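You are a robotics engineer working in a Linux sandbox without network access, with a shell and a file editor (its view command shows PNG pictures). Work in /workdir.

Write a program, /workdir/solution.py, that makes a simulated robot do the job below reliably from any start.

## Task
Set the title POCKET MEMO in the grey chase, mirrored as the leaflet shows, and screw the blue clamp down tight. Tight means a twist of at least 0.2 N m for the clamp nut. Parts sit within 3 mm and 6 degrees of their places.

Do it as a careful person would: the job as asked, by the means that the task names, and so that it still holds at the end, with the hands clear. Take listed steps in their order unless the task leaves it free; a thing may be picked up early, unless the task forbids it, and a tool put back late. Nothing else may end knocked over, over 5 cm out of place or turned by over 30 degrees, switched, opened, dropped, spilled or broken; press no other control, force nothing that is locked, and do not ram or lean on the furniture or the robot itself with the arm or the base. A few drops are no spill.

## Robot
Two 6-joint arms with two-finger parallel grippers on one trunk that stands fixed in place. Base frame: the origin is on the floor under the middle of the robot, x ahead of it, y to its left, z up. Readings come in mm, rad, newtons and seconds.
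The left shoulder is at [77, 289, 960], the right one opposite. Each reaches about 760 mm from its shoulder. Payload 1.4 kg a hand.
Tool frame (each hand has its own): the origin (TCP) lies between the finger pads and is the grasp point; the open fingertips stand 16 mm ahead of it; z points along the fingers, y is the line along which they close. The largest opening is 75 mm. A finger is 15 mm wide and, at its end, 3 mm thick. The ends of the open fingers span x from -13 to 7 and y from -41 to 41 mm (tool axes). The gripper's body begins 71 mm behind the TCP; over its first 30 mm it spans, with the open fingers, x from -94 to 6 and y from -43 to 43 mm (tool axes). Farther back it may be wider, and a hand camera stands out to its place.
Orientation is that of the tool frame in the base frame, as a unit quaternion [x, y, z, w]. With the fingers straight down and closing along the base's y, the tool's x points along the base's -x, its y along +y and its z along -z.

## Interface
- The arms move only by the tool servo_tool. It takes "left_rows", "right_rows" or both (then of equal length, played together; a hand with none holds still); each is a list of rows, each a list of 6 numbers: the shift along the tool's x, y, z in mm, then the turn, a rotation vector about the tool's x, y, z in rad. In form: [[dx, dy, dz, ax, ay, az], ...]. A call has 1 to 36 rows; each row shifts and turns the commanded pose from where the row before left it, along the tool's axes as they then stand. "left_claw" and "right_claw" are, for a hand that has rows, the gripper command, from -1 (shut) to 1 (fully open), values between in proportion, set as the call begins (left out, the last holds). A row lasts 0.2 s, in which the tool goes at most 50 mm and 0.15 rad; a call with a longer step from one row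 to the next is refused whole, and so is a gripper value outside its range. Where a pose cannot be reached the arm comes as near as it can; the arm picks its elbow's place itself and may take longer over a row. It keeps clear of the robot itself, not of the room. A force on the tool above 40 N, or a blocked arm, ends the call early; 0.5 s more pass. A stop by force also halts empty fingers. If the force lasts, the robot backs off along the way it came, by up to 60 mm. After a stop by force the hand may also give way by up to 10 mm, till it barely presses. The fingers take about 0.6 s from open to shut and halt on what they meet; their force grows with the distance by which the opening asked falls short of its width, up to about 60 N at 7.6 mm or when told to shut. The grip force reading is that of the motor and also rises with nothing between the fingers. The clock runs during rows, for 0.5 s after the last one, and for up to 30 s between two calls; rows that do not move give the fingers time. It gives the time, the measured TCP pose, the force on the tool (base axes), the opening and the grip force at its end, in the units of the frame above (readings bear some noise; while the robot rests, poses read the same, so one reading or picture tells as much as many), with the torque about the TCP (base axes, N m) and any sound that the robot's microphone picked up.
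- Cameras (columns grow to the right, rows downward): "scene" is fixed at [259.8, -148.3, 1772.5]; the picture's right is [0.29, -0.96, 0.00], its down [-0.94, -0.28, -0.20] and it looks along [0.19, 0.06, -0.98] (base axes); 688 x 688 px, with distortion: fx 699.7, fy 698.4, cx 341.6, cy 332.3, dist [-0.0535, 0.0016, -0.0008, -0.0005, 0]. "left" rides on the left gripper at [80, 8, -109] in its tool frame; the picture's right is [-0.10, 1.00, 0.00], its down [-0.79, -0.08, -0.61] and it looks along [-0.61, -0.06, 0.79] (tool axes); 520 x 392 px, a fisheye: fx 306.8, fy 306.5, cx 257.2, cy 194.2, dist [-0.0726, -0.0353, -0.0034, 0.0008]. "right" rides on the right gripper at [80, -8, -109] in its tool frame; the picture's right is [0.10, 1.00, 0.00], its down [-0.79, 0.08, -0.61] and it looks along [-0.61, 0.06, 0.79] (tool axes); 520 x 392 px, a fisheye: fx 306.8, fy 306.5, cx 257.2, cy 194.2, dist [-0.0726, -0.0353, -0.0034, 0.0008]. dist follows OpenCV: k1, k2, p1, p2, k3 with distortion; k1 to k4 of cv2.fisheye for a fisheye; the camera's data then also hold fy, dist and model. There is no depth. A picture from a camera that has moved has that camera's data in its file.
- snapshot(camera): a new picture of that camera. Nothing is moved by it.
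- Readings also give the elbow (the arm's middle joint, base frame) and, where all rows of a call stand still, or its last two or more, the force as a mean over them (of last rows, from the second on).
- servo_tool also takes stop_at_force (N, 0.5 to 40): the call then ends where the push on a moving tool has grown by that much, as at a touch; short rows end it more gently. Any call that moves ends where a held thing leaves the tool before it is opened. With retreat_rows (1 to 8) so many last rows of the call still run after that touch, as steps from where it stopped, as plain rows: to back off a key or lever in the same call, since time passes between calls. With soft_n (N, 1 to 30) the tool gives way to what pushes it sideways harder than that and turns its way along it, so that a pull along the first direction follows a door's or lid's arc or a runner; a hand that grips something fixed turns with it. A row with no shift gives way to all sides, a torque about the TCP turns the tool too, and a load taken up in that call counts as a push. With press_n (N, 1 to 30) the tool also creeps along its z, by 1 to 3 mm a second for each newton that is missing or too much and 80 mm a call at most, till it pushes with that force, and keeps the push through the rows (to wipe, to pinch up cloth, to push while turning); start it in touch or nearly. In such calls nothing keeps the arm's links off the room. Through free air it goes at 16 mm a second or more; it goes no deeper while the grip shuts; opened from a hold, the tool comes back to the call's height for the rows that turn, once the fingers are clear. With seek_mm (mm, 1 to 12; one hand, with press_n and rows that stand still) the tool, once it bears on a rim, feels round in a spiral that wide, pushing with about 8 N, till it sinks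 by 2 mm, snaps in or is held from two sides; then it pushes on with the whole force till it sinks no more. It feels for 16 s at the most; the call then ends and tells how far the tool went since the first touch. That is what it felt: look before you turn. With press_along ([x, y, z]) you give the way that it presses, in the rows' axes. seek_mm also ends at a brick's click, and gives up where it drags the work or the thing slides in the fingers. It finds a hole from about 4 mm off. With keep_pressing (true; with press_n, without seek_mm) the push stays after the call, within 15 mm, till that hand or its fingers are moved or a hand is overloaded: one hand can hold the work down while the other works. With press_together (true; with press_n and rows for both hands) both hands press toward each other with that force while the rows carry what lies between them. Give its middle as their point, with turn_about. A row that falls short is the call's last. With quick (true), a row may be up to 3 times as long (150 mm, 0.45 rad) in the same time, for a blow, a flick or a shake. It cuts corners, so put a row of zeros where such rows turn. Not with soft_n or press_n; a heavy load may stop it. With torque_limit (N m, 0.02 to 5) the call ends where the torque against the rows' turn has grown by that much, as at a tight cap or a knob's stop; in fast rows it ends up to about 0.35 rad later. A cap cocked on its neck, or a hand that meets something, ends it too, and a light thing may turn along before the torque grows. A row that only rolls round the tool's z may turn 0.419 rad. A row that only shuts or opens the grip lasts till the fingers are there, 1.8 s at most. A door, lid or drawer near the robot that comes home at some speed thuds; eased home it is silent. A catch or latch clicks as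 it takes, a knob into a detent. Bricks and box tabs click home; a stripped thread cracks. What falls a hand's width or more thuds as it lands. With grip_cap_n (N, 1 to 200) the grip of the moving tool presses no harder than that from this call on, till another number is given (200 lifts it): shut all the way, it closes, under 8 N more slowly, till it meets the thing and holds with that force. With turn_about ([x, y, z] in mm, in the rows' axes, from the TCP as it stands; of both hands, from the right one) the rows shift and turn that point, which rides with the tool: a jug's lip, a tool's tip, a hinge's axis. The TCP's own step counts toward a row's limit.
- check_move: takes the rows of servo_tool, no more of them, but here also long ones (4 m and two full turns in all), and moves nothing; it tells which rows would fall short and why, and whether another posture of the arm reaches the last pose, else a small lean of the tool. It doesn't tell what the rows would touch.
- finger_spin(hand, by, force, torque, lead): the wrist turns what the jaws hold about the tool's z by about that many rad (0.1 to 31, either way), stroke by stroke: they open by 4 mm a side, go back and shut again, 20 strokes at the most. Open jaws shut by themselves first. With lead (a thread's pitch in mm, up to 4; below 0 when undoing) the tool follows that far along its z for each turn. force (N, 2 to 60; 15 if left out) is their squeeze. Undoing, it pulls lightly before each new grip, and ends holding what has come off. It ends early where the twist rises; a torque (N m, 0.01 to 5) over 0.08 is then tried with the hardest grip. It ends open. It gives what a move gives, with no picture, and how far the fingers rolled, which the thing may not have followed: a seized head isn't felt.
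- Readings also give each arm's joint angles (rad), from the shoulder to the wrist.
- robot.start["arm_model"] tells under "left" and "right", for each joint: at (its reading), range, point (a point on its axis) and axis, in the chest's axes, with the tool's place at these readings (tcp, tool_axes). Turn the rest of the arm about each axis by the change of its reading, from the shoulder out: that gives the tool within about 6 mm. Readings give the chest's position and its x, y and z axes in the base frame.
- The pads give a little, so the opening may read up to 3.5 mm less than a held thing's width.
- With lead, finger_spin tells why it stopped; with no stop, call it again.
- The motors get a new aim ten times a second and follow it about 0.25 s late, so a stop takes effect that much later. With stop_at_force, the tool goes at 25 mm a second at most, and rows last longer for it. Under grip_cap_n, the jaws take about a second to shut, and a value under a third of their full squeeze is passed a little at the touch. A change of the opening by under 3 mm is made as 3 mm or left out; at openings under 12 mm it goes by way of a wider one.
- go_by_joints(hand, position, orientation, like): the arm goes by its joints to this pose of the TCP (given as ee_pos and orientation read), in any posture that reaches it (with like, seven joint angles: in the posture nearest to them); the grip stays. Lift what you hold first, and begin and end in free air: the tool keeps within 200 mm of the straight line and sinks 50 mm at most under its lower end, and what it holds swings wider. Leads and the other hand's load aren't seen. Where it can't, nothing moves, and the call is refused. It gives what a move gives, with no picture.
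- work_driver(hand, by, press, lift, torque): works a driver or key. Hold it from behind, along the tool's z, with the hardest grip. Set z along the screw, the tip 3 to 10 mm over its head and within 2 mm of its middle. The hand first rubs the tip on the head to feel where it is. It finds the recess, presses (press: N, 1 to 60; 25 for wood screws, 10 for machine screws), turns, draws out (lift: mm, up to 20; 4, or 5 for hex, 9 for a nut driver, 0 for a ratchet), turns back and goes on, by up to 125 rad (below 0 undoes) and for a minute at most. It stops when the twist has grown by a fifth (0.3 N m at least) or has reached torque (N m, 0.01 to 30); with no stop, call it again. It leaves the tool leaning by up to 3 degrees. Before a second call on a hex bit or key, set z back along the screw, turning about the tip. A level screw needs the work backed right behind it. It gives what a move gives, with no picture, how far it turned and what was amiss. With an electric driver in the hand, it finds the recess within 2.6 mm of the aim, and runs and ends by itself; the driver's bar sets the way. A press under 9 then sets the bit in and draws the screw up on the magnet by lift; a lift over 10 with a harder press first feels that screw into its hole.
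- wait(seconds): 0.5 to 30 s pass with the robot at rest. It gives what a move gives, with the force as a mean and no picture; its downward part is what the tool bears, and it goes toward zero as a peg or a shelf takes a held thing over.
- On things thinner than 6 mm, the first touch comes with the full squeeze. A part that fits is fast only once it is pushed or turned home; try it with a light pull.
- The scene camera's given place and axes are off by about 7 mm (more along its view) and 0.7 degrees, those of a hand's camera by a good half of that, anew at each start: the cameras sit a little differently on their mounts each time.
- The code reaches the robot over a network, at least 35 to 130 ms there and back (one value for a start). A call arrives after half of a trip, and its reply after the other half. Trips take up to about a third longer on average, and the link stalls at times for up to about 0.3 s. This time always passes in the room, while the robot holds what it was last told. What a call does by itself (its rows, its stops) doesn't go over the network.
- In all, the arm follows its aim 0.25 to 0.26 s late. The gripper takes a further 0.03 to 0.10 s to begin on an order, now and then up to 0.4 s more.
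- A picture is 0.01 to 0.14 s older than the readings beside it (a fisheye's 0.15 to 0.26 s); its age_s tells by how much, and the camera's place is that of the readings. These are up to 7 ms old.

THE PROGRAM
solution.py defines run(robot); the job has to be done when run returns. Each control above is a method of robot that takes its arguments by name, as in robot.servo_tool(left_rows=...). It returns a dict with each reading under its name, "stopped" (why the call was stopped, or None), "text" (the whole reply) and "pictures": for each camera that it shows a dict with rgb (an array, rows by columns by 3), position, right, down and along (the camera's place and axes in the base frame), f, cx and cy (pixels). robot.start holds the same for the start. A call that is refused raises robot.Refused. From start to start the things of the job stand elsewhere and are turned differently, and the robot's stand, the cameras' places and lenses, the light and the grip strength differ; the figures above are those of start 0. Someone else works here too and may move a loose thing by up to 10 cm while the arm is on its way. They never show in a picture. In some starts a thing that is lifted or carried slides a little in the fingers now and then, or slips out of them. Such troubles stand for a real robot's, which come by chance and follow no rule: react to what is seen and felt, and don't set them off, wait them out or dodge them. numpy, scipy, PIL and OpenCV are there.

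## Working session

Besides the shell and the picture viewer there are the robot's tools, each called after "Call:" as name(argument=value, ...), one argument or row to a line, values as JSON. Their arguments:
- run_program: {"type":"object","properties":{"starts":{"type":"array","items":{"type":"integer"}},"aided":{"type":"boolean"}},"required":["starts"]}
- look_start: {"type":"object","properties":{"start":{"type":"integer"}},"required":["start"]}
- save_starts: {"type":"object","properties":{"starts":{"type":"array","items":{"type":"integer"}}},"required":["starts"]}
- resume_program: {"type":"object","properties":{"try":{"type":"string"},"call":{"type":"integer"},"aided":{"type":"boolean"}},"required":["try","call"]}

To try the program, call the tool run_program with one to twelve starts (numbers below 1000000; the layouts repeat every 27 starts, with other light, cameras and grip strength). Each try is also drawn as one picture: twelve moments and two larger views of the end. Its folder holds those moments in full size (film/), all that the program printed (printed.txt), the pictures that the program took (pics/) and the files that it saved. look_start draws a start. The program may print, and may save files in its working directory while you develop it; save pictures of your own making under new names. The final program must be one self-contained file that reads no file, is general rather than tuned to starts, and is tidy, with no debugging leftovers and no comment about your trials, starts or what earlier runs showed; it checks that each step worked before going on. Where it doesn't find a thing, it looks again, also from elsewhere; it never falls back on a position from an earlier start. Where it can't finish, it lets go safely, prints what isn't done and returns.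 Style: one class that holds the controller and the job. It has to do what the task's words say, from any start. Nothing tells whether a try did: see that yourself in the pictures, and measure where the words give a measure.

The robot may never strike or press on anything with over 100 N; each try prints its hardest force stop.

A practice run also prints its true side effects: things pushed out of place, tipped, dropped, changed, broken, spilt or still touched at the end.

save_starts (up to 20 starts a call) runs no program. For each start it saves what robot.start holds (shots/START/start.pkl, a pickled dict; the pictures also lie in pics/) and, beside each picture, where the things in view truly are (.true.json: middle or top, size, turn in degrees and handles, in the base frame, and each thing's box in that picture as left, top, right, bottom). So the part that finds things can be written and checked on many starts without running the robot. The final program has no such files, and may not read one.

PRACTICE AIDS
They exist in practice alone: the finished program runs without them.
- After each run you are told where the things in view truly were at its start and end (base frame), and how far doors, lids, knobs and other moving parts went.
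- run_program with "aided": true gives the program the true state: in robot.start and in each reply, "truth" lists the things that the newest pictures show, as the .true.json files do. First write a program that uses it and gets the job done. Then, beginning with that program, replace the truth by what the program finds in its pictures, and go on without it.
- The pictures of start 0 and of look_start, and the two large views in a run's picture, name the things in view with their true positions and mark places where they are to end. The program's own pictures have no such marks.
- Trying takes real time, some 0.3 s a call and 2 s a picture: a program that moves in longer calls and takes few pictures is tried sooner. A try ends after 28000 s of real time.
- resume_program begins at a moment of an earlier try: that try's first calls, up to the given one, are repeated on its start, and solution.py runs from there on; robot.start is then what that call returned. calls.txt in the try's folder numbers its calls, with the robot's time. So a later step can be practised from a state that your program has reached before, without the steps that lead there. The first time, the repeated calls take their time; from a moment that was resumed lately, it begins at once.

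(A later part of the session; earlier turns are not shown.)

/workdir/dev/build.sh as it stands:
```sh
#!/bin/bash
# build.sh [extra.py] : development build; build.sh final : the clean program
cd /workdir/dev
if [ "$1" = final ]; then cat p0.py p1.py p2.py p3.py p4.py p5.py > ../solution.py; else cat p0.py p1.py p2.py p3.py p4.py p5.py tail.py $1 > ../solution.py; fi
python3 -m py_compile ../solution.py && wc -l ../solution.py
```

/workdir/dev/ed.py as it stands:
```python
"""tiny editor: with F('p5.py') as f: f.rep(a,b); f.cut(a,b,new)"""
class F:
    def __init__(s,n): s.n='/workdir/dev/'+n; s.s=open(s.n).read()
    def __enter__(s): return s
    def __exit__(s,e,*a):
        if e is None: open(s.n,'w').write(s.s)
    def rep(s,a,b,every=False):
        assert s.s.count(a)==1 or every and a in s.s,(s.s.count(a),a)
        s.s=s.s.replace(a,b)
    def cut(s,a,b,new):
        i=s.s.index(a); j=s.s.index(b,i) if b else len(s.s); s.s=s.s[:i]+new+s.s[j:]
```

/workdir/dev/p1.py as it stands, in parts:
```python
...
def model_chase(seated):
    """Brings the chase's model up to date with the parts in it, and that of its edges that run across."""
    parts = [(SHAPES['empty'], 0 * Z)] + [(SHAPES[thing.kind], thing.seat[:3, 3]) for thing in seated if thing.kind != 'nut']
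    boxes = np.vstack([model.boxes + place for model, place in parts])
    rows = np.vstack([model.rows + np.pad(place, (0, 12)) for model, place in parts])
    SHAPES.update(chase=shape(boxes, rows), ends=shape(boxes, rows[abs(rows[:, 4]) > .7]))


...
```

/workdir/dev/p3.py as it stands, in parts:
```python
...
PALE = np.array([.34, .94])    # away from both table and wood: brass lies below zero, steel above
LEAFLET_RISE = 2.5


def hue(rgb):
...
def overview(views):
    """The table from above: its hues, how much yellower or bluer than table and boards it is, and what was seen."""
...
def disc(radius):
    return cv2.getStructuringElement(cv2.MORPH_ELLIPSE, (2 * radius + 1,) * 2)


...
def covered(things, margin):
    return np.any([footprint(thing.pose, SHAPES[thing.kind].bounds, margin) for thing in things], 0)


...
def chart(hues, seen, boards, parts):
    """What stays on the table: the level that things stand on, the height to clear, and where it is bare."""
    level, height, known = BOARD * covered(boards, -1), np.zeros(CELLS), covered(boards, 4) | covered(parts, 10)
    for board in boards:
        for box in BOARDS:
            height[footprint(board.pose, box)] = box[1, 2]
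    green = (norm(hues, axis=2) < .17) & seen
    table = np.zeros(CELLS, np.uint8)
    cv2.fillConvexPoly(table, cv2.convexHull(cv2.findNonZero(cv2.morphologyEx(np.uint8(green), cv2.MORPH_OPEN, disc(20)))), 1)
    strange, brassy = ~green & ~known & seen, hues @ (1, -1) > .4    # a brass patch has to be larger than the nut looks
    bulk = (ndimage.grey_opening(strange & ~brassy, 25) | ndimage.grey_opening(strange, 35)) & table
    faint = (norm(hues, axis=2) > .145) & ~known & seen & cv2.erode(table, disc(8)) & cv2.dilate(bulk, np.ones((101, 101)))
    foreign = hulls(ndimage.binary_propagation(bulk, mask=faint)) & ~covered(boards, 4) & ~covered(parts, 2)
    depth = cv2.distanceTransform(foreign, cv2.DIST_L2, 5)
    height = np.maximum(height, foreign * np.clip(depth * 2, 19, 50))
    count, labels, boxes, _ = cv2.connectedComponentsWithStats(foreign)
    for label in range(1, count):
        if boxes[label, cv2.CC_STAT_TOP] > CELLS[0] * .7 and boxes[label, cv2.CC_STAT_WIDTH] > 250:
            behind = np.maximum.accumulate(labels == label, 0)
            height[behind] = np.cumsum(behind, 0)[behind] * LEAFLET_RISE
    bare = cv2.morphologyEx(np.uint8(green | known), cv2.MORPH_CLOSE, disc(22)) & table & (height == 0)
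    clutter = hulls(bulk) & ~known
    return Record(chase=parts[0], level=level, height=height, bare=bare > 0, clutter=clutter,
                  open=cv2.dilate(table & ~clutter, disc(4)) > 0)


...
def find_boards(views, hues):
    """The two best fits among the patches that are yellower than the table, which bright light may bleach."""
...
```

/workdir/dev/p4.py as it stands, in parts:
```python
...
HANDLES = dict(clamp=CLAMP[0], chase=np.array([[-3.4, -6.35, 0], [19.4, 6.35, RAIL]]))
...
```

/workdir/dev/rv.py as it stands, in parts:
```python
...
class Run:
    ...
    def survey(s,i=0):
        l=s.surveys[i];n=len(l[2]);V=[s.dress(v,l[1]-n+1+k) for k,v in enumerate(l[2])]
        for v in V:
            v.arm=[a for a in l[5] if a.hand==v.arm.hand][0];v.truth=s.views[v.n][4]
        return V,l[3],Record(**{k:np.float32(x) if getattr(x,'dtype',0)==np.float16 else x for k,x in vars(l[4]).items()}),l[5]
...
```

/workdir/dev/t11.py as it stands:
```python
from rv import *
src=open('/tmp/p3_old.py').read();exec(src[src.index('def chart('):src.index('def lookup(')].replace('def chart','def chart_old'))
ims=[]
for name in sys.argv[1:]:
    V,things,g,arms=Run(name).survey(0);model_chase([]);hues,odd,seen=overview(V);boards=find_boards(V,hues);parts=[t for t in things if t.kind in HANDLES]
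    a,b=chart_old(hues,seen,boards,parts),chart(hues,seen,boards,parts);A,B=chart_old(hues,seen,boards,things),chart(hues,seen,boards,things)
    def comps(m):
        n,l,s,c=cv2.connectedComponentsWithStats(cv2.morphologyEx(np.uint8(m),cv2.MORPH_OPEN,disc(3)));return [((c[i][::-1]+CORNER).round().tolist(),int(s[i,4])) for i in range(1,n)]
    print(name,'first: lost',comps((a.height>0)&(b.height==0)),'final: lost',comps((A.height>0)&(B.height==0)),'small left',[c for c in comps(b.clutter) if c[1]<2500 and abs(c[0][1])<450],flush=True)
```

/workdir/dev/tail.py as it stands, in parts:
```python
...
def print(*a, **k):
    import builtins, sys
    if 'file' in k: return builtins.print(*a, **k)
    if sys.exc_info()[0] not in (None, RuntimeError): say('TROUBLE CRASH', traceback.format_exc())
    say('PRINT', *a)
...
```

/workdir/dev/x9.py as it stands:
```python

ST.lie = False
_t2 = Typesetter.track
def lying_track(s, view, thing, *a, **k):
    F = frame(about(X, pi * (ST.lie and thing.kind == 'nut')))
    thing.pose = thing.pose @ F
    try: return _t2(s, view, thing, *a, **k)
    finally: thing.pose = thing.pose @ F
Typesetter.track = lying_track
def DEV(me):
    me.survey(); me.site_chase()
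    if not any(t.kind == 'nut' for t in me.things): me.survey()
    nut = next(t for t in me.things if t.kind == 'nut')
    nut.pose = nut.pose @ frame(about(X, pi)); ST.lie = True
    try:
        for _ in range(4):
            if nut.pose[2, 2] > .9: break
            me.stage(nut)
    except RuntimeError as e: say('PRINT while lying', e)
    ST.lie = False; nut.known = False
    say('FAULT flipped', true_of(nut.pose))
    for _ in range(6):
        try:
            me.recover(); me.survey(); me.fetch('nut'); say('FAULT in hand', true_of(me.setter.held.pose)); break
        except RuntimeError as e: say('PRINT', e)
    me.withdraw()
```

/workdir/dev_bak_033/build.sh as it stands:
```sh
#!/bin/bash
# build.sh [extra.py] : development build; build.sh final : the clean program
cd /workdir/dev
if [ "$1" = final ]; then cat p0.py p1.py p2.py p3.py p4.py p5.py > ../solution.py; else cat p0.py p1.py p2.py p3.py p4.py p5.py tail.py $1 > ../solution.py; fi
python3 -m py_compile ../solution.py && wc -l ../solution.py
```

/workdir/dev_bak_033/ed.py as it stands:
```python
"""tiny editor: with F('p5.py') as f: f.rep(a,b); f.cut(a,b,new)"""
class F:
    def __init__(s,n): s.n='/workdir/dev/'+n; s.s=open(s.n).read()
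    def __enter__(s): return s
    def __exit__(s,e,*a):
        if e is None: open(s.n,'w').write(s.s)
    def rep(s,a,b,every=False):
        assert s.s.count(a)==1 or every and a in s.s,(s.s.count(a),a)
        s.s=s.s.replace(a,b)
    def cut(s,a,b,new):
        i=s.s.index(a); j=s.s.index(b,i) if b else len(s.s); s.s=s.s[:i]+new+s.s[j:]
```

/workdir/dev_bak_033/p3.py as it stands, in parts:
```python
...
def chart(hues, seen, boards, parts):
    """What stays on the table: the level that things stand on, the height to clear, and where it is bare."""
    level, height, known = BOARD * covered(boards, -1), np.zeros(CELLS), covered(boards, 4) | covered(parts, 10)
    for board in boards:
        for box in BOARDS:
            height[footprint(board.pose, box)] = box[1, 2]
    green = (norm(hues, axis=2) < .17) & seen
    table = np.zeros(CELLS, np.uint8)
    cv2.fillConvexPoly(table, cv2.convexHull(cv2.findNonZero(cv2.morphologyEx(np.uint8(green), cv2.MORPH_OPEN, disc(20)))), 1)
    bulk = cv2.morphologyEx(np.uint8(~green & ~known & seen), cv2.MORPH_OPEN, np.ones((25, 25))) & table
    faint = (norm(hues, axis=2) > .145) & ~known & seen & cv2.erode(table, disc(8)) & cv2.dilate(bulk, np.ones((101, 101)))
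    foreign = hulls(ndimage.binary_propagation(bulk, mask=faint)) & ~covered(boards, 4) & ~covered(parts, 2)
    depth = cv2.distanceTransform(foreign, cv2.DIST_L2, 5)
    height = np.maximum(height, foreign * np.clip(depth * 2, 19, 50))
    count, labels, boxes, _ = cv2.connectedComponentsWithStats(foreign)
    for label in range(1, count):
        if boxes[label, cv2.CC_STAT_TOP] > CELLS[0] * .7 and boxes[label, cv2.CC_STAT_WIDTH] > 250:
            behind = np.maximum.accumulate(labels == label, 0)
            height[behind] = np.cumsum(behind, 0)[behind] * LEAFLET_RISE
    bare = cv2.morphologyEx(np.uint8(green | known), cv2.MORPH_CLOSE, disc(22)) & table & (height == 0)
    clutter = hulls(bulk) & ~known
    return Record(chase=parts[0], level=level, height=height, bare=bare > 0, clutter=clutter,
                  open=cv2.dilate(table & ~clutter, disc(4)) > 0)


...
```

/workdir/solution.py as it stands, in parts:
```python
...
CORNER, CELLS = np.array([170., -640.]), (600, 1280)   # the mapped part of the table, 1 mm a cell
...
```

```bash
cd /workdir/dev; sed -n 440,876p p5.py
```

```text
        arm.carried[1, 3] = grip.carried[1, 3]
        arm.carried[:3, :3] = grip.carried[:3, :3]
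        self.last_held, thing.known = thing, False
        self.set_fingers(arm, 0)
        require(abs(arm.opening - grip.width + 1.3) < (5.5 if thing.kind == 'block' else 3.3),
                f'the fingers have missed the {thing.kind}')
        arm.held, arm.grip, arm.width = thing, grip, arm.opening + 1.3

    def holds(self, thing, heights):
        """Both arms' grips on a part, the best first."""
        holds = [grip for arm in self.arms for grip in grips(arm, thing, heights, self.failed)]
        return sorted(holds, key=lambda grip: grip.cost)

    def pick(self, grip, thing):
        with self.trying(grip.tool):
            self.take(grip, thing)
        grip.arm.load = WEIGHT.get(thing.kind, WEIGHT['nut'])
        self.lift(grip.arm, HOVER)
        self.check_grip(self.look(grip.arm))

    def release(self, arm, gap=11):
        """Opens the fingers a little and draws the hand up."""
        self.weigh(arm, 0)
        arm.held.pose, arm.held = self.tool(arm) @ arm.carried, None
        self.set_fingers(arm, arm.width + gap)
        self.lift(arm, HOVER)

    def put(self, arm, tool):
        """Sets what the arm holds down on the table."""
        thing = arm.held
        with self.trying(tool):
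            self.travel(arm, shifted(tool, HOVER * Z))
            self.check_grip(self.look(arm))
            for depth in (1, 3):
                self.glide(arm, shifted(tool, (TABLE - depth - extent(thing.kind, tool @ arm.carried)[0]) * Z), free=False)
                if extent(thing.kind, self.tool(arm) @ arm.carried)[0] < TABLE + 2:
                    break
        self.leave(arm, 9, radians(20))

    def leave(self, arm, reach, turn):
        """Lets go of what stands on the table, and sees where it has come to rest."""
        thing = arm.held
        self.release(arm)
        thing.pose = rested(thing.kind, levelled(thing.pose), [TABLE])
        self.track(self.look(arm), thing, reach, turn)

    def spots(self, thing, heights, keep_out=False):
        near = SHOULDER[self.setter.hand][:2] + (280, -100 * SIDE[self.setter.hand])
        return free_spots(thing.kind, self.ground, heights, covered([self.chase], 12) | keep_out, near)

    def plan_staging(self, thing, keep_out):
        """The best grip on a part with the place to put it; None if no hand gets at it."""
        heights, best = self.heights(thing), None
        spots = self.spots(thing, heights, keep_out)
        for grip in self.holds(thing, heights):
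            if best and grip.cost > best.total - 1.5:
                break
            place = set_down(grip, thing, spots, heights, self.setter, self.failed)
            if place and (not best or grip.cost + place.cost < best.total):
                best = Record(thing=thing, grip=grip, place=place, total=grip.cost + place.cost, keep_out=keep_out)
        return best

    def plan_room(self, thing, keep_out):
        """The same for a neighbour that keeps the hands from a part."""
        for other in around(self.things[1:], thing.pose, 180):
            if other.seat is None and other.kind not in ('R', 'F', 'block') and self.holds(thing, self.heights(thing, other)):
                plan = self.plan_staging(other, keep_out | covered([thing, other], 50))
                if plan:
                    return plan
        return None

    def wedged(self, thing):
        """Whether a block is down between the chase's rails, and leans there or has evaded the fingers."""
        place, bottom = carry(inv(self.chase.pose), thing.pose[:3, 3]), extent(thing.kind, thing.pose)[0]
        between_rails = self.is_stray(thing) and place[0] > OPEN_FLOOR + 10 and bottom < TABLE + FLOOR + RAIL / 2
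        return between_rails and (leans(thing.pose) or any(apart(tool, thing.pose) < 20 for tool in self.failed))

    def stage(self, thing, keep_out=False):
        """Brings a part nearer to standing upright, in the open, and turned as the setter needs it, or makes room for that."""
        plan = None
        if self.raked or not self.wedged(thing):
            plan = self.plan_staging(thing, keep_out) or self.plan_room(thing, keep_out)
        self.raked = not plan and self.is_stray(thing)
        if self.raked:
            self.rake(thing)
        self.phantoms += [] if plan else [(thing.kind, thing.pose)]
        require(plan, f'no hand gets at the {thing.kind}')
        self.pick(plan.grip, plan.thing)
        self.put_aside(plan.grip.arm, plan.place.tool, plan.keep_out)

    def rake(self, thing):
        """Draws a part out from between the chase's rails, with the shut fingertips behind it or else pressed on its top."""
        arm, axes = self.setter, levelled(self.chase.pose)[:3, :3] @ tool_axes(pi)
        self.travel(arm, frame(axes, thing.pose[:3, 3] + 60 * Z), 40)
        self.track_stray(self.look(arm), thing)
        self.set_fingers(arm, 0)
        way = -max(carry(inv(self.chase.pose), thing.pose[:3, 3])[0] - OPEN_FLOOR, 12) * axes[:, 0]
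        top = frame(axes, [*thing.pose[:2, 3], extent(thing.kind, thing.pose)[1] + FINGER[0, 2]])
        behind, aside, depth = grid(np.arange(16, 35, 3), span(6, 2), np.arange(4, 17, 2)).reshape(-1, 3).T
        hooks = top @ frame(p=np.stack([behind, aside, depth], 1))
        rooms = room(self.heights(), hooks, hand_points(0, 0))
        for share in (.5, 1):
            rooms = np.minimum(rooms, room(self.heights(thing), shifted(hooks, share * way), hand_points(0, 0)))
        costs = np.array([np.inf, 3, 0, 0, 0])[rooms] + behind / 6 + abs(aside) / 3 - depth / 2
        costs[hooks[:, 2, 3] - FINGER[0, 2] < TABLE + FLOOR + 4] = np.inf
        if np.isfinite(costs.min()):
            start, way = hooks[costs.argmin()], way + (20 - behind[costs.argmin()]) * axes[:, 0]
        else:
            start = top
        self.glide(arm, start, pace=6, early=3, free=False)
        self.weigh(arm, -RAKING * (start is top))
        self.glide(arm, shifted(start, way), pace=3, free=False)
        self.weigh(arm, 0)
        self.lift(arm, HOVER)
        self.last_held, thing.known = thing, False

    def put_aside(self, arm, fallback, keep_out=False):
        heights, arm.grip.carried = self.heights(arm.held), arm.carried
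        place = set_down(arm.grip, arm.held, self.spots(arm.held, heights, keep_out), heights, self.setter, self.failed)
        self.put(arm, place.tool if place else fallback)

    # ------------------------------------------------------------ the chase

    def site_chase(self):
        """Brings the chase to where one arm reaches all of it well."""
        for _ in range(12):
            self.setter = min(self.arms, key=lambda arm: awkwardness(arm, self.chase.pose))
            if awkwardness(self.setter, self.chase.pose) < 2.5 + self.surveys / 2 + 8 * bool(self.seated()):
                return
            heights, pieces = self.heights(self.chase), [thing for thing in self.things[1:] if thing.seat is None]
            holds = self.holds(self.chase, heights)
            way = haul(holds, self.chase, sites(self.arms, self.ground, pieces), heights)
            if not way and self.seated():
                return
            way = way or tug(holds, self.chase, self.ground, pieces)
            require(way, "the chase can't be brought within reach")
            self.setter = min(self.arms, key=lambda arm: awkwardness(arm, way.end))
            if way.blockers:
                self.stage(way.blockers[0], footprint(way.end, CHASE[0], 22))
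            else:
                with self.trying(way.grip.tool):
                    self.move_chase(way)
        require(False, "the chase doesn't come to its place")

    def hoist(self, arm, tool):
        """Raises the chase until the tool is at this pose, and learns its weight by the arm's sag."""
        for _ in range(3):
            self.glide(arm, tool, pace=6)
            lack = tool[2, 3] - self.tool(arm)[2, 3]
            arm.load += lack / (self.sag(arm, arm.q) ** 2 @ STIFFNESS)
            require(7 < arm.load < 22, "the chase doesn't come up")
            if lack < 4:
                break

    def move_chase(self, way):
        """Carries the chase, or draws it over the table with half of its weight in the hand."""
        arm, tools = way.grip.arm, shifted(way.tools, way.lift * Z)
        self.take(way.grip, self.chase)
        self.weigh(arm, WEIGHT['chase'] * (1 if way.lift else .5))
        if way.lift:
            self.hoist(arm, tools[0])
        self.play([(arm, self.commands(arm, paced(arm.hand, np.vstack([arm.q - arm.play, solve(arm, tools[1:])]), 18 if way.lift else 6)))])
        self.glide(arm, way.tools[-1], pace=5)
        self.leave(arm, 14, radians(7))

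    # ------------------------------------------------------------ setting

    def fetch(self, kind):
        """Gets a part of this kind into the setter's hand, held for setting."""
        for _ in range(9):
            fitting = [thing for thing in self.things if thing.kind == kind and thing.seat is None]
            if not fitting and kind in GLYPHS:
                unread = [thing for thing in self.things if thing.kind == 'block']
                require(unread, f'no {kind} is in sight')
                self.identify(unread[0])
                continue
            require(fitting, f'no {kind} is in sight')
            options = [(thing, *setting_grips(self.setter, thing, thing.pose[None], self.heights(thing), self.failed))
                       for thing in fitting]
            thing, (tool,), (cost,) = min(options, key=lambda option: self.bother(option[0], option[2][0]))
            if kind == 'O' and thing.pose[2, 2] > .9 and not thing.nick and self.find_nick(thing):
                continue
            if cost > 1.6:
                self.stage(thing)
                continue
            width, carried = setting_width(kind), inv(setting_grip(kind))
            thing.pose = tool @ carried
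            return self.pick(Record(arm=self.setter, tool=tool, opening=width + 16, width=width, carried=carried, pitch=0), thing)
        require(False, f"the {kind} doesn't come to hand")

    def bother(self, thing, cost):
        """How much work a part is likely to make; one that lies on the chase has to go anyway."""
        far = min(norm(thing.pose[:2, 3] - place[:2]) for place in SHOULDER.values())
        return min(cost, 3) + 2 * (abs(thing.pose[2, 2]) < .7) + far / 400 - 9 * self.is_stray(thing)

    def peek(self, point, yaws):
        """A new near view of a point, looking along one of the yaws as nearly as an arm can; None if none gets there."""
        yaw, turn, pitch, height = grid(yaws, span(1.6, .2), radians(np.arange(0, 41, 10)), [35, 50]).reshape(-1, 4).T
        R = tool_axes(yaw + turn, pitch)
        tools = frame(R, point + R @ (-15, 0, 0) + height[:, None] * Z)
        rooms = room(self.heights(), shifted(tools, -8 * Z), hand_points(75, 75))
        costs = np.array([unease(leeway(solve(arm, tools)), rooms) for arm in self.arms])
        costs += 2 * turn ** 2 + 3 * (pitch - .4) ** 2 + height / 50 + futility(tools, self.peeks, 25)
        arm, best = np.unravel_index(costs.argmin(), costs.shape)
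        if not np.isfinite(costs[arm, best]):
            return None
        self.peeks.append(tools[best])
        self.travel(self.arms[arm], tools[best], 75)
        return self.look(self.arms[arm])

    def identify(self, thing):
        """Reads the letter on a block that doesn't stand upright, or else turns the block up."""
        letters = [letter for letter in GLYPHS if sum(other.kind == letter for other in self.things) < STOCK[letter]]
        for _ in range(2):
            face = thing.pose[:3, 2]
            view = self.peek(thing.pose[:3, 3], [heading(-face)])
            if not view:
                break
            named = name_block([view], self.track(view, thing), around(self.things, thing.pose), letters)
            thing.kind, thing.pose = named.kind, named.pose
            if named.kind != 'block':
                return
            if face @ thing.pose[:3, 2] > 0 or abs(face[2]) > .7:
                break
        self.stage(thing)

    def find_nick(self, thing):
        """Tells which way round a standing O is, from the groove in one of its sides."""
        for _ in range(3):
            view = self.peek(thing.pose[:3, 3], heading(thing.pose[:3, 1]) + np.array([0, pi]))
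            if not view:
                return False
            self.track(view, thing)
            side = np.sign(carry(inv(thing.pose), view.pose[:3, 3])[1])
            trust = min(facing(view, thing.pose, (0, side * DEPTH / 2, NICK), side * Y), 1)
            thing.nick += side * trust * np.clip((.1 - nick_depth(view, thing.pose, side)) / .06, -1.5, 1.5)
            if abs(thing.nick) >= 1:
                break
        thing.pose, thing.nick = thing.pose @ frame(ROLLS[0 if thing.nick > 0 else 2]), 1
        return True

    def sight(self, arm):
        """Sees the part in the hand and the chase in one picture, and returns the part's pose in the chase."""
        view = self.look(arm)
        self.check_grip(view)
        hide(view, arm.held)
        self.track(view, self.chase, 5, radians(2))
        return inv(self.chase.pose) @ arm.held.pose

    def steer(self, arm, *places, pace=5, early=1, free=False):
        """Takes the part in the hand through these places in the chase, and tells what it lacks to the last."""
        self.glide(arm, *(self.chase.pose @ frame(p=place) @ inv(arm.carried) for place in places), pace=pace, early=early, free=free)
        return places[-1] - (inv(self.chase.pose) @ self.tool(arm) @ arm.carried)[:3, 3]

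    def hover(self, arm, place, tolerance):
        """Brings the part in the hand over a place in the chase."""
        above = np.add(place, 32 * Z)
        tool = self.chase.pose @ frame(p=above) @ inv(arm.carried)
        if norm(between(self.tool(arm), tool)[:3]) > 15:
            self.travel(arm, tool)
        for _ in range(4):
            miss = between(self.sight(arm), frame(p=above))
            if norm(miss[:2]) < tolerance and abs(miss[5]) < .07:
                return
            self.steer(arm, above, pace=9, free=True)
        require(False, f"the {arm.held.kind} doesn't come over the chase")

    def bring(self, arm, kind, place):
        """Gets a block over a place in the chase, and takes it anew if it has slid down in the fingers."""
        for tries_left in (2, 1, 0):
            self.fetch(kind)
            self.hover(arm, place, 6)
            if arm.carried[2, 3] - SHAPES[kind].high[2] < FINGER[0, 2] - 4.5 or not tries_left:
                return
            self.put_aside(arm, arm.grip.tool)

    def slide_in(self, arm, kind, home):
        """Lowers a block before its slot's mouth, leans it on the outer rail and slides it home along that."""
        outward, mouth = np.sign(home[1]) * Y, np.array([MOUTH - WIDTH[kind] / 2, home[1], home[2] + 4])
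        self.bring(arm, kind, mouth - 4 * outward)
        for lean in (3.5, 5, 2.5):
            require(self.steer(arm, mouth - 4 * outward, pace=7, early=3)[2] > -6, f'the {kind} stands on something')
            lack = self.steer(arm, mouth + lean * outward, mouth + lean * outward + 18 * X, pace=4)[0]
            if lack < 7 or self.sight(arm)[0, 3] > mouth[0] + 8:
                break
            self.steer(arm, mouth - 4 * outward + 25 * Z)
            self.sight(arm)
        else:
            require(False, f"the {kind} doesn't go into its slot")
        self.steer(arm, home + 3 * X + 2 * Z)
        self.press(arm, carry(self.chase.pose, home), 5 * self.chase.pose[:3, 0])
        self.steer(arm, home + X)

    def thread(self, arm):
        """Puts the hole of the held part over the stud; the clamp comes down a little clear of the rows."""
        hole = HOLES[arm.held.kind]
        wanted = self.stud - hole + 3 * Z - 2 * X * (arm.held.kind == 'clamp')
        for attempt in range(9):
            self.hover(arm, wanted, 6)
            self.steer(arm, wanted, pace=7, early=3, free=True)
            miss = self.sight(arm)[:3, 3] - wanted
            if norm(miss[:2]) < 1.6 + .3 * attempt:
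                self.call('servo_tool', **{arm.hand + '_rows': [[0] * 6] * 2}, press_n=4, seek_mm=5)
                self.resync()
                miss = carry(self.sight(arm), hole) - self.stud
                if norm(miss[:2]) < 3 and miss[2] < -2:
                    return
            self.lift(arm, 30)
        require(False, f"the {arm.held.kind} doesn't go over the stud")

    def fill(self, kind, seat):
        """Sets a part in its seat, unless one has come to stand there, and sees that it stays."""
        arm = self.setter
        for thing in filter(self.is_stray, self.things):
            if thing.kind == kind and sits(thing, self.chase.pose @ seat):
                return self.note_seat(thing)
            while thing.kind != kind and self.is_stray(thing):
                self.stage(thing)
        if kind in HOLES:
            self.fetch(kind)
            self.thread(arm)
            self.steer(arm, seat[:3, 3] + (4 if kind == 'nut' else -2) * Z, pace=3)
        else:
            self.slide_in(arm, kind, seat[:3, 3])
        self.release(arm, 8)
        self.confirm(self.last_held, shifted(seat, THREAD * Z * (kind == 'nut')))

    def on_stud(self, rolls, tips):
        """Tool poses about the stud, with the fingertips at these heights in the chase."""
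        return on_stud(self.setter, carry(self.chase.pose, self.stud * (1, 1, 0)) + np.multiply.outer(tips, Z), rolls)

    def twist(self, arm, roll, tips, pace):
        """Rolls the hand about the stud and returns the torque that it meets."""
        start = between(self.on_stud(0, 0), self.tool(arm))[[5, 2]]
        shares = np.r_[ramped(abs(roll - start[0]) / pace), 1]
        path = solve(arm, self.on_stud(*(start + np.outer(shares, (roll, tips) - start)).T))
        return self.play([(arm, self.commands(arm, path))], torque_limit=.6)[arm.hand + '_torque'][2]

    def grip_nut(self, arm, force):
        self.set_fingers(arm, 0, force)
        require(abs(arm.opening - 2 * NUT_RADIUS) < 3, 'the fingers have missed the nut')

    def screw_down(self, seat):
        """Runs the nut down in strokes, with a grip so light that it slips at the end, then tightens it."""
        arm, nut = self.setter, next(thing for thing in self.seated() if thing.kind == 'nut')
        self.travel(arm, shifted(self.on_stud(STROKE_END, KNURL), HOVER * Z), 40)
        self.confirm(nut, nut.seat)
        self.glide(arm, self.on_stud(STROKE_END, KNURL), early=3)
        for stroke in range(24):
            self.anchor(arm)
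            self.track(self.look(arm), self.chase, 4, radians(3))
            self.grip_nut(arm, LIGHT_GRIP)
            self.twist(arm, -STROKE_END + .5 * (stroke > 7), KNURL - 1.5, .11)
            tight = (stroke > 7 or arm.opening < NUT_RADIUS) and self.tighten(arm)
            self.set_fingers(arm, 40)
            if tight:
                self.lift(arm, HOVER)
                self.confirm(nut, seat)
                return require(nut.seat[2, 3] < seat[2, 3] + 3, 'the nut has stuck on its way down')
            self.twist(arm, STROKE_END, KNURL, .13)
        require(False, "the nut doesn't get tight")

    def tighten(self, arm):
        """Turns the nut a little farther with the full grip, and tells whether it has got tight."""
        if arm.opening < NUT_RADIUS:
            self.set_fingers(arm, 40)
            self.twist(arm, .5 - STROKE_END, KNURL - 1.5, .13)
        self.grip_nut(arm, 200)
        torques = []
        for roll in np.linspace(.42, 0, 7) - STROKE_END:
            torques.append(self.twist(arm, roll, KNURL - 1.5, .04))
            if min(torques[-2:]) > TIGHT and len(torques) > 1:
                return True
        return False

    def confirm(self, thing, seat):
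        """Sees that a part stands in its seat, and notes how."""
        view = self.look(self.setter)
        self.track(view, self.chase, 5, radians(2))
        thing.seat, thing.pose = seat, self.chase.pose @ seat
        try:
            self.track(view, thing, 4, radians(5), .25)
            require(sits(thing, self.chase.pose @ seat), f'the {thing.kind} is not in its seat')
        except RuntimeError:
            thing.seat = None
            raise
        self.note_seat(thing)

    # ------------------------------------------------------------ the job

    def recover(self):
        """Puts down what the hands still hold and draws them up."""
        self.resync()
        for arm in self.arms:
            if arm.held and arm.opening < arm.width - 5:
                arm.held, arm.load = None, 0
            if arm.held is self.chase is not None:
                self.glide(arm, shifted(self.tool(arm), (TABLE + FLOOR - (self.tool(arm) @ arm.carried)[2, 3]) * Z), pace=5)
                self.release(arm)
            if self.tool(arm)[2, 3] < TABLE + 70:
                if not arm.held:
                    self.set_fingers(arm, arm.opening + 8)
                self.glide(arm, shifted(self.tool(arm), (max(25 - clearance(arm.q), 0), 0, HOVER)), free=False)
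            if arm.held:
                self.put_aside(arm, arm.grip.tool)

    def work(self):
        """Does the job; after any trouble it frees the hands, finds all anew and goes on from what is done."""
        order = list(seats())
        for _ in range(ATTEMPTS):
            try:
                self.recover()
                self.survey()
                self.site_chase()
                for kind, seat in order[len(self.seated()):]:
                    self.fill(kind, seat)
                self.screw_down(order[-1][1])
                print('The title is set and the clamp is tight.')
                break
            except Exception as trouble:
                print('Looking again:', trouble)
        else:
            print('Not done:', ', '.join([f'setting the {kind}' for kind, _ in order[len(self.seated()):]] + ['tightening the nut']))
        self.withdraw()

    def withdraw(self):
        """Leaves the hands empty and clear of the work."""
        for _ in range(3):
            try:
                self.recover()
                return self.park(self.arms)
            except Exception as trouble:
                print('The hands are not clear yet:', trouble)


def run(robot):
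    Typesetter(robot).work()
```

```bash
cd /workdir/dev; cat > t12.py <<'EOF'
from rv import *
for name in sys.argv[1:]:
    try: V,things,g,arms=Run(name).survey(0)
    except Exception as e: print(name,'no log');continue
    model_chase([]);hues,odd,seen=overview(V);boards=find_boards(V,hues);parts=[t for t in things if t.kind in HANDLES]
    known=covered(boards,4)|covered(parts,10)
    green=(norm(hues,axis=2)<.17)&seen
    table=np.zeros(CELLS,np.uint8)
    cv2.fillConvexPoly(table, cv2.convexHull(cv2.findNonZero(cv2.morphologyEx(np.uint8(green), cv2.MORPH_OPEN, disc(20)))), 1)
    bulk=cv2.morphologyEx(np.uint8(~green&~known&seen),cv2.MORPH_OPEN,np.ones((25,25)))&table
    n,l,s,c=cv2.connectedComponentsWithStats(bulk)
    y=hues@(1,-1)
    print(name,[((c[i][::-1]+CORNER).round().astype(int).tolist(),int(s[i,4]),round(float(np.median(y[l==i])),2)) for i in range(1,n) if s[i,4]<4000],flush=True)
EOF
ls ../runs | tail -40; nproc; (python3 t12.py 044_start263 044_start264 044_start265 044_start266 & python3 t12.py $(ls ../runs | grep -E "^03[67]" | head -8) ; wait)
```

```text
036_start227
036_start231
036_start232
036_start234
036_start237
036_start239
037_start234
037_start237
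037_start240
037_start241
037_start242
037_start244
038_start245
038_start246
038_start247
038_start248
038_start249
038_start250
039_start251
039_start252
039_start253
039_start254
039_start255
039_start256
040_start257
040_start258
040_start259
040_start260
040_start261
040_start262
041_start257
041_start258
041_start259
041_start260
042_start257
043_start257
044_start263
044_start264
044_start265
044_start266
2
044_start263 [([182, -455], 22, 0.14), ([207, -458], 9, 0.24), ([236, -458], 28, 0.24), ([274, 609], 1637, 0.87), ([272, 545], 2356, 0.2), ([349, -459], 176, 0.27), ([479, -459], 104, 0.27), ([528, -460], 31, 0.25), ([530, 510], 1050, 0.12), ([600, -460], 71, 0.13), ([624, -21], 625, 0.78), ([677, -459], 33, 0.11)]
036_start216 [([182, 405], 1105, 0.12), ([185, 551], 64, 0.08), ([186, -408], 331, 0.1), ([295, -509], 19, 0.27), ([322, 624], 1384, -0.41), ([321, 561], 1553, 0.77), ([321, 492], 1994, 0.2), ([394, -510], 105, 0.26), ([488, -512], 52, 0.26), ([535, -513], 29, 0.24), ([602, -513], 82, 0.11)]
044_start264 [([222, -407], 66, 0.2), ([271, 593], 2462, 0.17), ([290, -409], 70, 0.27), ([416, -410], 113, 0.25)]
036_start227 [([192, -456], 56, 0.2), ([205, -458], 1, 0.22), ([232, -458], 26, 0.26), ([268, 543], 2171, 0.19), ([271, 609], 1640, 0.84), ([272, -458], 28, 0.27), ([348, -459], 151, 0.32), ([422, -459], 28, 0.38), ([475, -459], 82, 0.37), ([628, -458], 100, 0.23)]
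044_start265 [([184, -357], 11, 0.08), ([207, -358], 52, 0.1), ([240, -360], 12, 0.21), ([328, -361], 67, 0.25), ([394, -362], 8, 0.19), ([421, -362], 33, 0.2), ([510, -363], 47, 0.18), ([576, -363], 30, 0.13)]
036_start231 [([187, -452], 28, 0.19), ([199, -454], 5, 0.21), ([236, -455], 23, 0.29), ([271, 612], 1577, 0.81), ([270, 547], 2314, 0.18), ([330, -456], 141, 0.28), ([424, -456], 26, 0.32), ([480, -456], 96, 0.29), ([527, -457], 29, 0.29), ([624, -457], 95, 0.15)]
044_start266 [([212, -409], 23, 0.2), ([238, -410], 15, 0.33), ([270, 597], 2644, 0.25), ([292, -410], 72, 0.32), ([466, -411], 203, 0.28), ([638, -411], 88, 0.18)]
036_start232 [([197, 556], 405, 0.5), ([203, -507], 7, 0.27), ([230, -507], 29, 0.29), ([270, 564], 2178, 0.82), ([271, 489], 2059, 0.31), ([281, 616], 766, -0.5), ([272, -507], 30, 0.28), ([304, -507], 29, 0.28), ([370, -507], 87, 0.26), ([419, -508], 59, 0.28), ([456, -508], 28, 0.35), ([489, -508], 37, 0.31), ([528, -508], 29, 0.28), ([598, -508], 92, 0.16)]
036_start234 [([198, 568], 632, 0.44), ([204, -507], 16, 0.26), ([239, -507], 48, 0.27), ([276, 619], 968, -0.43), ([271, 567], 2004, 0.72), ([271, 492], 2028, 0.18), ([290, -508], 93, 0.3), ([368, -508], 77, 0.27), ([423, -509], 55, 0.29), ([459, -509], 55, 0.28), ([493, -509], 56, 0.28), ([536, -509], 80, 0.25), ([636, -509], 52, 0.13)]
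036_start237 no log
036_start239 [([205, -408], 71, 0.11), ([239, -410], 9, 0.24), ([268, 597], 2442, 0.06), ([336, -410], 205, 0.24), ([465, -411], 204, 0.27), ([654, -412], 41, 0.08), ([692, -412], 10, 0.05)]
037_start234 [([238, -507], 47, 0.23), ([277, 619], 1010, -0.44), ([271, 566], 2049, 0.71), ([271, 492], 2084, 0.18), ([289, -508], 84, 0.28), ([392, -508], 161, 0.28), ([458, -509], 58, 0.29), ([494, -509], 26, 0.26), ([620, -509], 50, 0.14), ([706, -508], 5, 0.13)]
```

```bash
cd /workdir/dev; cat > /tmp/e.py <<'EOF'
from ed import F
with F('p3.py') as f:
    f.rep("""    strange, brassy = ~green & ~known & seen, hues @ (1, -1) > .4    # a brass patch has to be larger than the nut looks
    bulk = (ndimage.grey_opening(strange & ~brassy, 25) | ndimage.grey_opening(strange, 35)) & table
""","""    bulk = cv2.morphologyEx(np.uint8(~green & ~known & seen), cv2.MORPH_OPEN, np.ones((25, 25))) & table
    count, labels, boxes, _ = cv2.connectedComponentsWithStats(bulk)
    brassy = ndimage.mean(hues @ (1, -1), labels, range(count)) > .6
    bulk[(brassy & (boxes[:, cv2.CC_STAT_AREA] < NUT_PATCH))[labels]] = 0
""")
    f.rep("LEAFLET_RISE = 2.5\n","LEAFLET_RISE = 2.5\nNUT_PATCH = 1100    # how many cells the nut may seem to cover\n")
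EOF
PYTHONPATH=. python3 /tmp/e.py; (python3 t11.py 044_start263 044_start264 036_start232 036_start234 036_start227 036_start231 036_start216 037_start234 & python3 tsurvey.py 044_start263; wait)
```

```text
044_start263 first: lost [([624.0, -21.0], 1055)] final: lost [([624.0, -21.0], 1055)] small left []
044_start264 first: lost [] final: lost [] small left []
036_start232 first: lost [] final: lost [] small left []
044_start263 26s 17  MISS []
036_start234 first: lost [] final: lost [] small left []
036_start227 first: lost [] final: lost [] small left []
036_start231 first: lost [] final: lost [] small left []
036_start216 first: lost [] final: lost [] small left [([182.0, 372.0], 726)]
037_start234 first: lost [] final: lost [] small left []
```

```bash
cd /workdir/dev; ./build.sh x9.py
```

```text
2360 ../solution.py
```

Call:
run_program(
  starts=[263,264,266],
  aided=true,
)

```text
start 263: the program ran to its end; ended at 428 s after 259 calls; force stops 0; side effects: none; picture: runs/045_start263/film.png
truly, at the start (base frame, mm): type chase middle [488.0, -82.0, 755.0], turned -7.0 degrees; letter p block middle [263.0, -147.0, 752.0], turned 11.0 degrees; letter o block middle [531.0, 158.0, 760.0], turned 19.0 degrees; letter c block middle [640.0, -202.0, 752.0], turned -11.0 degrees; letter k block middle [358.0, 195.0, 752.0], turned -2.0 degrees; letter e block middle [432.0, -9.0, 752.0], turned 6.0 degrees; letter t block middle [480.0, 148.0, 760.0], turned -154.0 degrees; type spacer middle [586.0, 71.0, 750.0], turned -168.0 degrees; letter m block middle [496.0, -5.0, 752.0], turned -105.0 degrees; letter e block middle [276.0, -43.0, 752.0], turned -40.0 degrees; letter m block middle [396.0, -368.0, 752.0], turned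 -100.0 degrees; letter o block middle [623.0, 66.0, 752.0], turned 43.0 degrees; type spacer middle [535.0, -319.0, 750.0], turned 39.0 degrees; line clamp middle [512.0, 53.0, 750.0], turned -171.0 degrees; clamp nut middle [619.0, -20.0, 746.0], turned 25.0 degrees; eraser middle [270.0, 533.0, 754.0], turned -90.0 degrees
truly, at the end (base frame, mm): type chase middle [328.0, 56.0, 755.0], turned 138.0 degrees; letter p block middle [263.0, -147.0, 752.0], turned 11.0 degrees; letter o block middle [531.0, 158.0, 760.0], turned 19.0 degrees; letter c block middle [640.0, -202.0, 752.0], turned -11.0 degrees; letter k block middle [358.0, 195.0, 752.0], turned -2.0 degrees; letter e block middle [432.0, -9.0, 752.0], turned 6.0 degrees; letter t block middle [480.0, 148.0, 760.0], turned -154.0 degrees; type spacer middle [586.0, 71.0, 750.0], turned -168.0 degrees; letter m block middle [496.0, -5.0, 752.0], turned -105.0 degrees; letter e block middle [276.0, -43.0, 752.0], turned -40.0 degrees; letter m block middle [396.0, -368.0, 752.0], turned -100.0 degrees; letter o block middle [623.0, 66.0, 752.0], turned 43.0 degrees; type spacer middle [535.0, -319.0, 750.0], turned 39.0 degrees; line clamp middle [512.0, 53.0, 750.0], turned -171.0 degrees; clamp nut middle [294.0, 227.0, 746.0], turned -29.0 degrees; paste cloth middle [450.0, 403.0, 760.0], its own corners [[384.0, 424.0, 745.0], [372.0, 309.0, 745.0], [479.0, 319.0, 746.0], [527.0, 439.0, 747.0]], 40% lying open

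start 264: the program ran to its end; ended at 382 s after 234 calls; force stops 0; side effects: none; picture: runs/045_start264/film.png
truly, at the start (base frame, mm): type chase middle [465.0, 26.0, 755.0], turned -90.0 degrees; letter p block middle [525.0, -81.0, 752.0], turned -162.0 degrees; letter o block middle [652.0, -93.0, 752.0], turned 35.0 degrees; letter c block middle [340.0, -100.0, 752.0], turned 115.0 degrees; letter k block middle [640.0, 214.0, 752.0], turned -46.0 degrees; letter e block middle [547.0, 18.0, 752.0], turned 67.0 degrees; letter t block middle [360.0, 152.0, 752.0], turned -92.0 degrees; type spacer middle [366.0, -54.0, 750.0], turned 63.0 degrees; letter m block middle [597.0, -48.0, 752.0], turned 104.0 degrees; letter e block middle [463.0, -292.0, 752.0], turned 129.0 degrees; letter m block middle [387.0, 8.0, 752.0], turned 73.0 degrees; letter o block middle [654.0, 46.0, 752.0], turned 134.0 degrees; type spacer middle [504.0, -276.0, 750.0], turned -94.0 degrees; line clamp middle [570.0, 85.0, 750.0], turned 42.0 degrees; clamp nut middle [335.0, 33.0, 746.0], turned 22.0 degrees; letter f block middle [447.0, -218.0, 760.0], turned -90.0 degrees
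truly, at the end (base frame, mm): type chase middle [373.0, 114.0, 755.0], turned 160.0 degrees; letter p block middle [525.0, -81.0, 752.0], turned -162.0 degrees; letter o block middle [652.0, -93.0, 752.0], turned 35.0 degrees; letter c block middle [340.0, -100.0, 752.0], turned 115.0 degrees; letter k block middle [640.0, 214.0, 752.0], turned -46.0 degrees; letter e block middle [547.0, 18.0, 752.0], turned 67.0 degrees; letter t block middle [351.0, 254.0, 752.0], turned -116.0 degrees; type spacer middle [366.0, -54.0, 750.0], turned 63.0 degrees; letter m block middle [597.0, -48.0, 752.0], turned 104.0 degrees; letter e block middle [463.0, -292.0, 752.0], turned 129.0 degrees; letter m block middle [387.0, 8.0, 752.0], turned 73.0 degrees; letter o block middle [654.0, 46.0, 752.0], turned 134.0 degrees; type spacer middle [504.0, -276.0, 750.0], turned -94.0 degrees; line clamp middle [570.0, 85.0, 750.0], turned 42.0 degrees; clamp nut middle [298.0, 282.0, 746.0], turned -16.0 degrees; paste cloth middle [450.0, 453.0, 760.0], its own corners [[384.0, 474.0, 745.0], [372.0, 359.0, 745.0], [479.0, 369.0, 746.0], [527.0, 489.0, 747.0]], 40% lying open

start 266: the program ran to its end; ended at 865 s after 569 calls; force stops 0; side effects: none; picture: runs/045_start266/film.png
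truly, at the start (base frame, mm): type chase middle [343.0, 96.0, 755.0], turned 178.0 degrees; letter p block middle [473.0, -309.0, 752.0], turned 107.0 degrees; letter o block middle [622.0, 120.0, 752.0], turned 110.0 degrees; letter c block middle [431.0, 16.0, 752.0], turned -146.0 degrees; letter k block middle [635.0, 179.0, 752.0], turned -2.0 degrees; letter e block middle [484.0, 43.0, 752.0], turned 47.0 degrees; letter t block middle [510.0, 0.0, 752.0], turned 6.0 degrees; type spacer middle [482.0, 89.0, 750.0], turned -58.0 degrees; letter m block middle [432.0, 279.0, 760.0], turned -165.0 degrees; letter e block middle [299.0, 186.0, 752.0], turned 132.0 degrees; letter m block middle [526.0, 37.0, 752.0], turned 156.0 degrees; letter o block middle [442.0, 177.0, 760.0], turned -58.0 degrees; type spacer middle [601.0, 53.0, 750.0], turned -34.0 degrees; line clamp middle [625.0, -87.0, 750.0], turned 74.0 degrees; clamp nut middle [520.0, 95.0, 746.0], turned 90.0 degrees; letter f block middle [447.0, -218.0, 760.0], turned -90.0 degrees
truly, at the end (base frame, mm): type chase middle [343.0, 96.0, 755.0], turned 178.0 degrees; letter p block middle [473.0, -309.0, 752.0], turned 107.0 degrees; letter o block middle [622.0, 120.0, 752.0], turned 110.0 degrees; letter c block middle [431.0, 16.0, 752.0], turned -146.0 degrees; letter k block middle [635.0, 179.0, 752.0], turned -2.0 degrees; letter e block middle [484.0, 43.0, 752.0], turned 47.0 degrees; letter t block middle [510.0, 0.0, 752.0], turned 6.0 degrees; type spacer middle [482.0, 89.0, 750.0], turned -58.0 degrees; letter m block middle [432.0, 279.0, 760.0], turned -165.0 degrees; letter e block middle [299.0, 186.0, 752.0], turned 132.0 degrees; letter m block middle [526.0,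 37.0, 752.0], turned 156.0 degrees; letter o block middle [442.0, 177.0, 760.0], turned -58.0 degrees; type spacer middle [601.0, 53.0, 750.0], turned -34.0 degrees; line clamp middle [625.0, -87.0, 750.0], turned 74.0 degrees; clamp nut middle [342.0, 146.0, 753.0], turned -99.0 degrees; paste cloth middle [450.0, 453.0, 760.0], its own corners [[384.0, 474.0, 745.0], [372.0, 359.0, 745.0], [479.0, 369.0, 746.0], [527.0, 489.0, 747.0]], 40% lying open
```

```bash
cp /workdir/final_038.py /workdir/solution.py; cd /workdir/dev; ./s 045
```

```text
== 263: p041 fingers have missed nut;p041 FAULT flipped T:clamp nu [3. 0.9 1.7] y173 t90;p077 FAULT in hand T:clamp nu [ 0.4 0.8 -0.6] y-16 t0;p079 END real 396 s cpu 84 calls 259;

== 264: p040 fingers have missed nut;p040 FAULT flipped T:clamp nu [ 1.2 -2.7 0.5] y7 t90;p071 FAULT in hand T:clamp nu [ 0.9 1.7 -0. ] y-20 t0;p073 END real 371 s cpu 99 calls 234;

== 266: p037 fingers have missed nut;p037 FAULT flipped T:clamp nu [0.6 2.8 0.1] y161 t90;p067 fingers have missed nut;p097 fingers have missed nut;p124 no hand gets at nut;p151 no hand gets at nut;p178 no hand gets at nut;p205 no hand gets at nut;p205 END real 850 s cpu 242 calls 569;
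```

```bash
cd /workdir/dev; ./d 045 266 30 130 | cut -c1-200 | head -120; ls ../runs/045_start266
```

```text
120 p030 track nut 0.65/64 (351.8 274.7 752.7 y89.8 t89.5) T:nu [0.2 2.3 0.3] y0 t90
120 p030 take nut left (351.8 274.7 752.7 y89.8 t89.5) tool (351.8 276.6 768.9 y90.2 t3.0) open 46 cost 1.3 call 81
126 p031 track nut 0.58/98 (352.5 275.8 752.8 y-89.8 t90.0) T:nu [-0.5 1.2 0.2] y0 t90
129 p031 glide miss [0.8 -0.8 -0.5|-0.1 -0.1 0.3]
130 p032 track nut 0.54/97 (352.3 275.9 752.5 y90.1 t89.8) T:nu [-0.3 1.1 0.5] y0 t90
133 p032 glide miss [-2.6 0.7 0.0|0.1 0.2 -0.0] load 0.4
134 p033 check_grip 0.55/49 w23.9 at [-5.7 0. 17.1] pitch 92.6 T:nu [-0.2 3.8 0.1] y0 t90
134 p033 put (350.5 219.5 770.2 y-108.6 t3.0)
143 p034 check_grip 0.49/49 w23.9 at [-5.8 -0. 17.3] pitch 92.7 T:nu [-0.3 -4.4 0.4] y162 t90
145 p034 glide miss [1.1 -0.4 0.3|-0.1 -0.3 0.1] load 0.4
149 p034 glide miss [1.7 -0.4 0.0|0.1 -0.4 -0.1]
150 p035 track nut 0.54/98 (339.6 224.7 752.6 y70.9 t90.0) T:nu [ 0.4 -0.7 0.4] y161 t90
150 p035 take nut left (339.6 224.7 752.6 y70.9 t90.0) tool (336.9 216.7 773.4 y71.2 t33.0) open 46 cost 3.5 call 102
162 p036 track nut 0.72/34 (338.8 221.5 752.8 y-108.1 t90.0) T:nu [1.2 2.5 0.2] y161 t90
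164 p036 glide miss [-0.7 1.4 0.4|0.3 0.3 0.0]
165 p037 track nut 0.74/34 (339.4 221.2 752.9 y-108.7 t90.0) T:nu [0.6 2.8 0.1] y161 t90
166 p037 TROUBLE the fingers have missed the nut lastfit 0.76/34
166 p037 PRINT while lying the fingers have missed the nut
166 p037 FAULT flipped T:nu [0.6 2.8 0.1] y161 t90
171 p037 glide miss [-1.4 0.8 -0.5|0.2 0.2 0.0]
248 p064 find_all call 182
248 p064 take nut left (348.1 229.9 752.2 y177.8 t90.0) tool (348.3 235.9 776.3 y-92.2 t33.0) open 46 cost 6.1 call 182
288 p065 track nut 0.69/52 (347.6 231.3 752.9 y178.2 t89.9) T:nu [ 1.4 -1.3 0.1] y178 t90
290 p065 glide miss [2.0 -0.0 1.9|-0.4 -0.5 -0.3]
292 p066 track nut 0.75/34 (346.8 231.3 752.8 y178.5 t90.0) T:nu [ 2.2 -1.3 0.2] y178 t90
295 p066 glide miss [-1.8 -1.3 0.4|-0.0 0.1 -0.2]
297 p066 glide miss [0.6 0.4 1.7|-0.5 -0.1 0.1]
298 p067 track nut 0.76/34 (347.6 230.8 752.7 y178.1 t90.0) T:nu [ 1.4 -0.8 0.3] y178 t90
299 p067 TROUBLE the fingers have missed the nut lastfit 0.78/34
299 p067 PRINT the fingers have missed the nut
304 p067 glide miss [0.2 -0.1 0.4|-0.1 0.4 -0.0]
379 p094 find_all call 269
379 p094 take nut left (358.2 223.6 752.0 y-178.3 t89.9) tool (358.0 232.1 772.8 y-88.3 t33.0) open 46 cost 7.4 call 269
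418 p095 track nut 0.76/34 (359.1 225.7 752.8 y-178.2 t90.0) T:nu [-0.1 -1.7 0.2] y-178 t90
421 p095 glide miss [-0.7 -1.9 1.1|-0.4 0.0 -0.2]
422 p096 track nut 0.64/34 (357.5 225.5 752.9 y-178.2 t90.0) T:nu [ 1.5 -1.5 0.1] y-178 t90
424 p096 glide miss [-1.5 -0.5 -0.6|-0.0 0.2 -0.0]
426 p096 glide miss [1.2 -1.0 1.4|-0.3 -0.2 -0.1]
427 p097 track nut 0.64/34 (356.5 224.7 752.8 y-178.4 t89.9) T:nu [ 2.5 -0.7 0.2] y-178 t90
428 p097 TROUBLE the fingers have missed the nut lastfit 0.71/34
428 p097 PRINT the fingers have missed the nut
433 p097 glide miss [-0.2 -0.2 -2.4|-0.0 0.1 -0.0]
509 p124 find_all call 355
509 p124 TROUBLE no hand gets at the nut lastfit 0.41/490
509 p124 PRINT no hand gets at the nut
calls.txt
dev.txt
film
film.png
log.pkl
pics
printed.txt
solution.py
```

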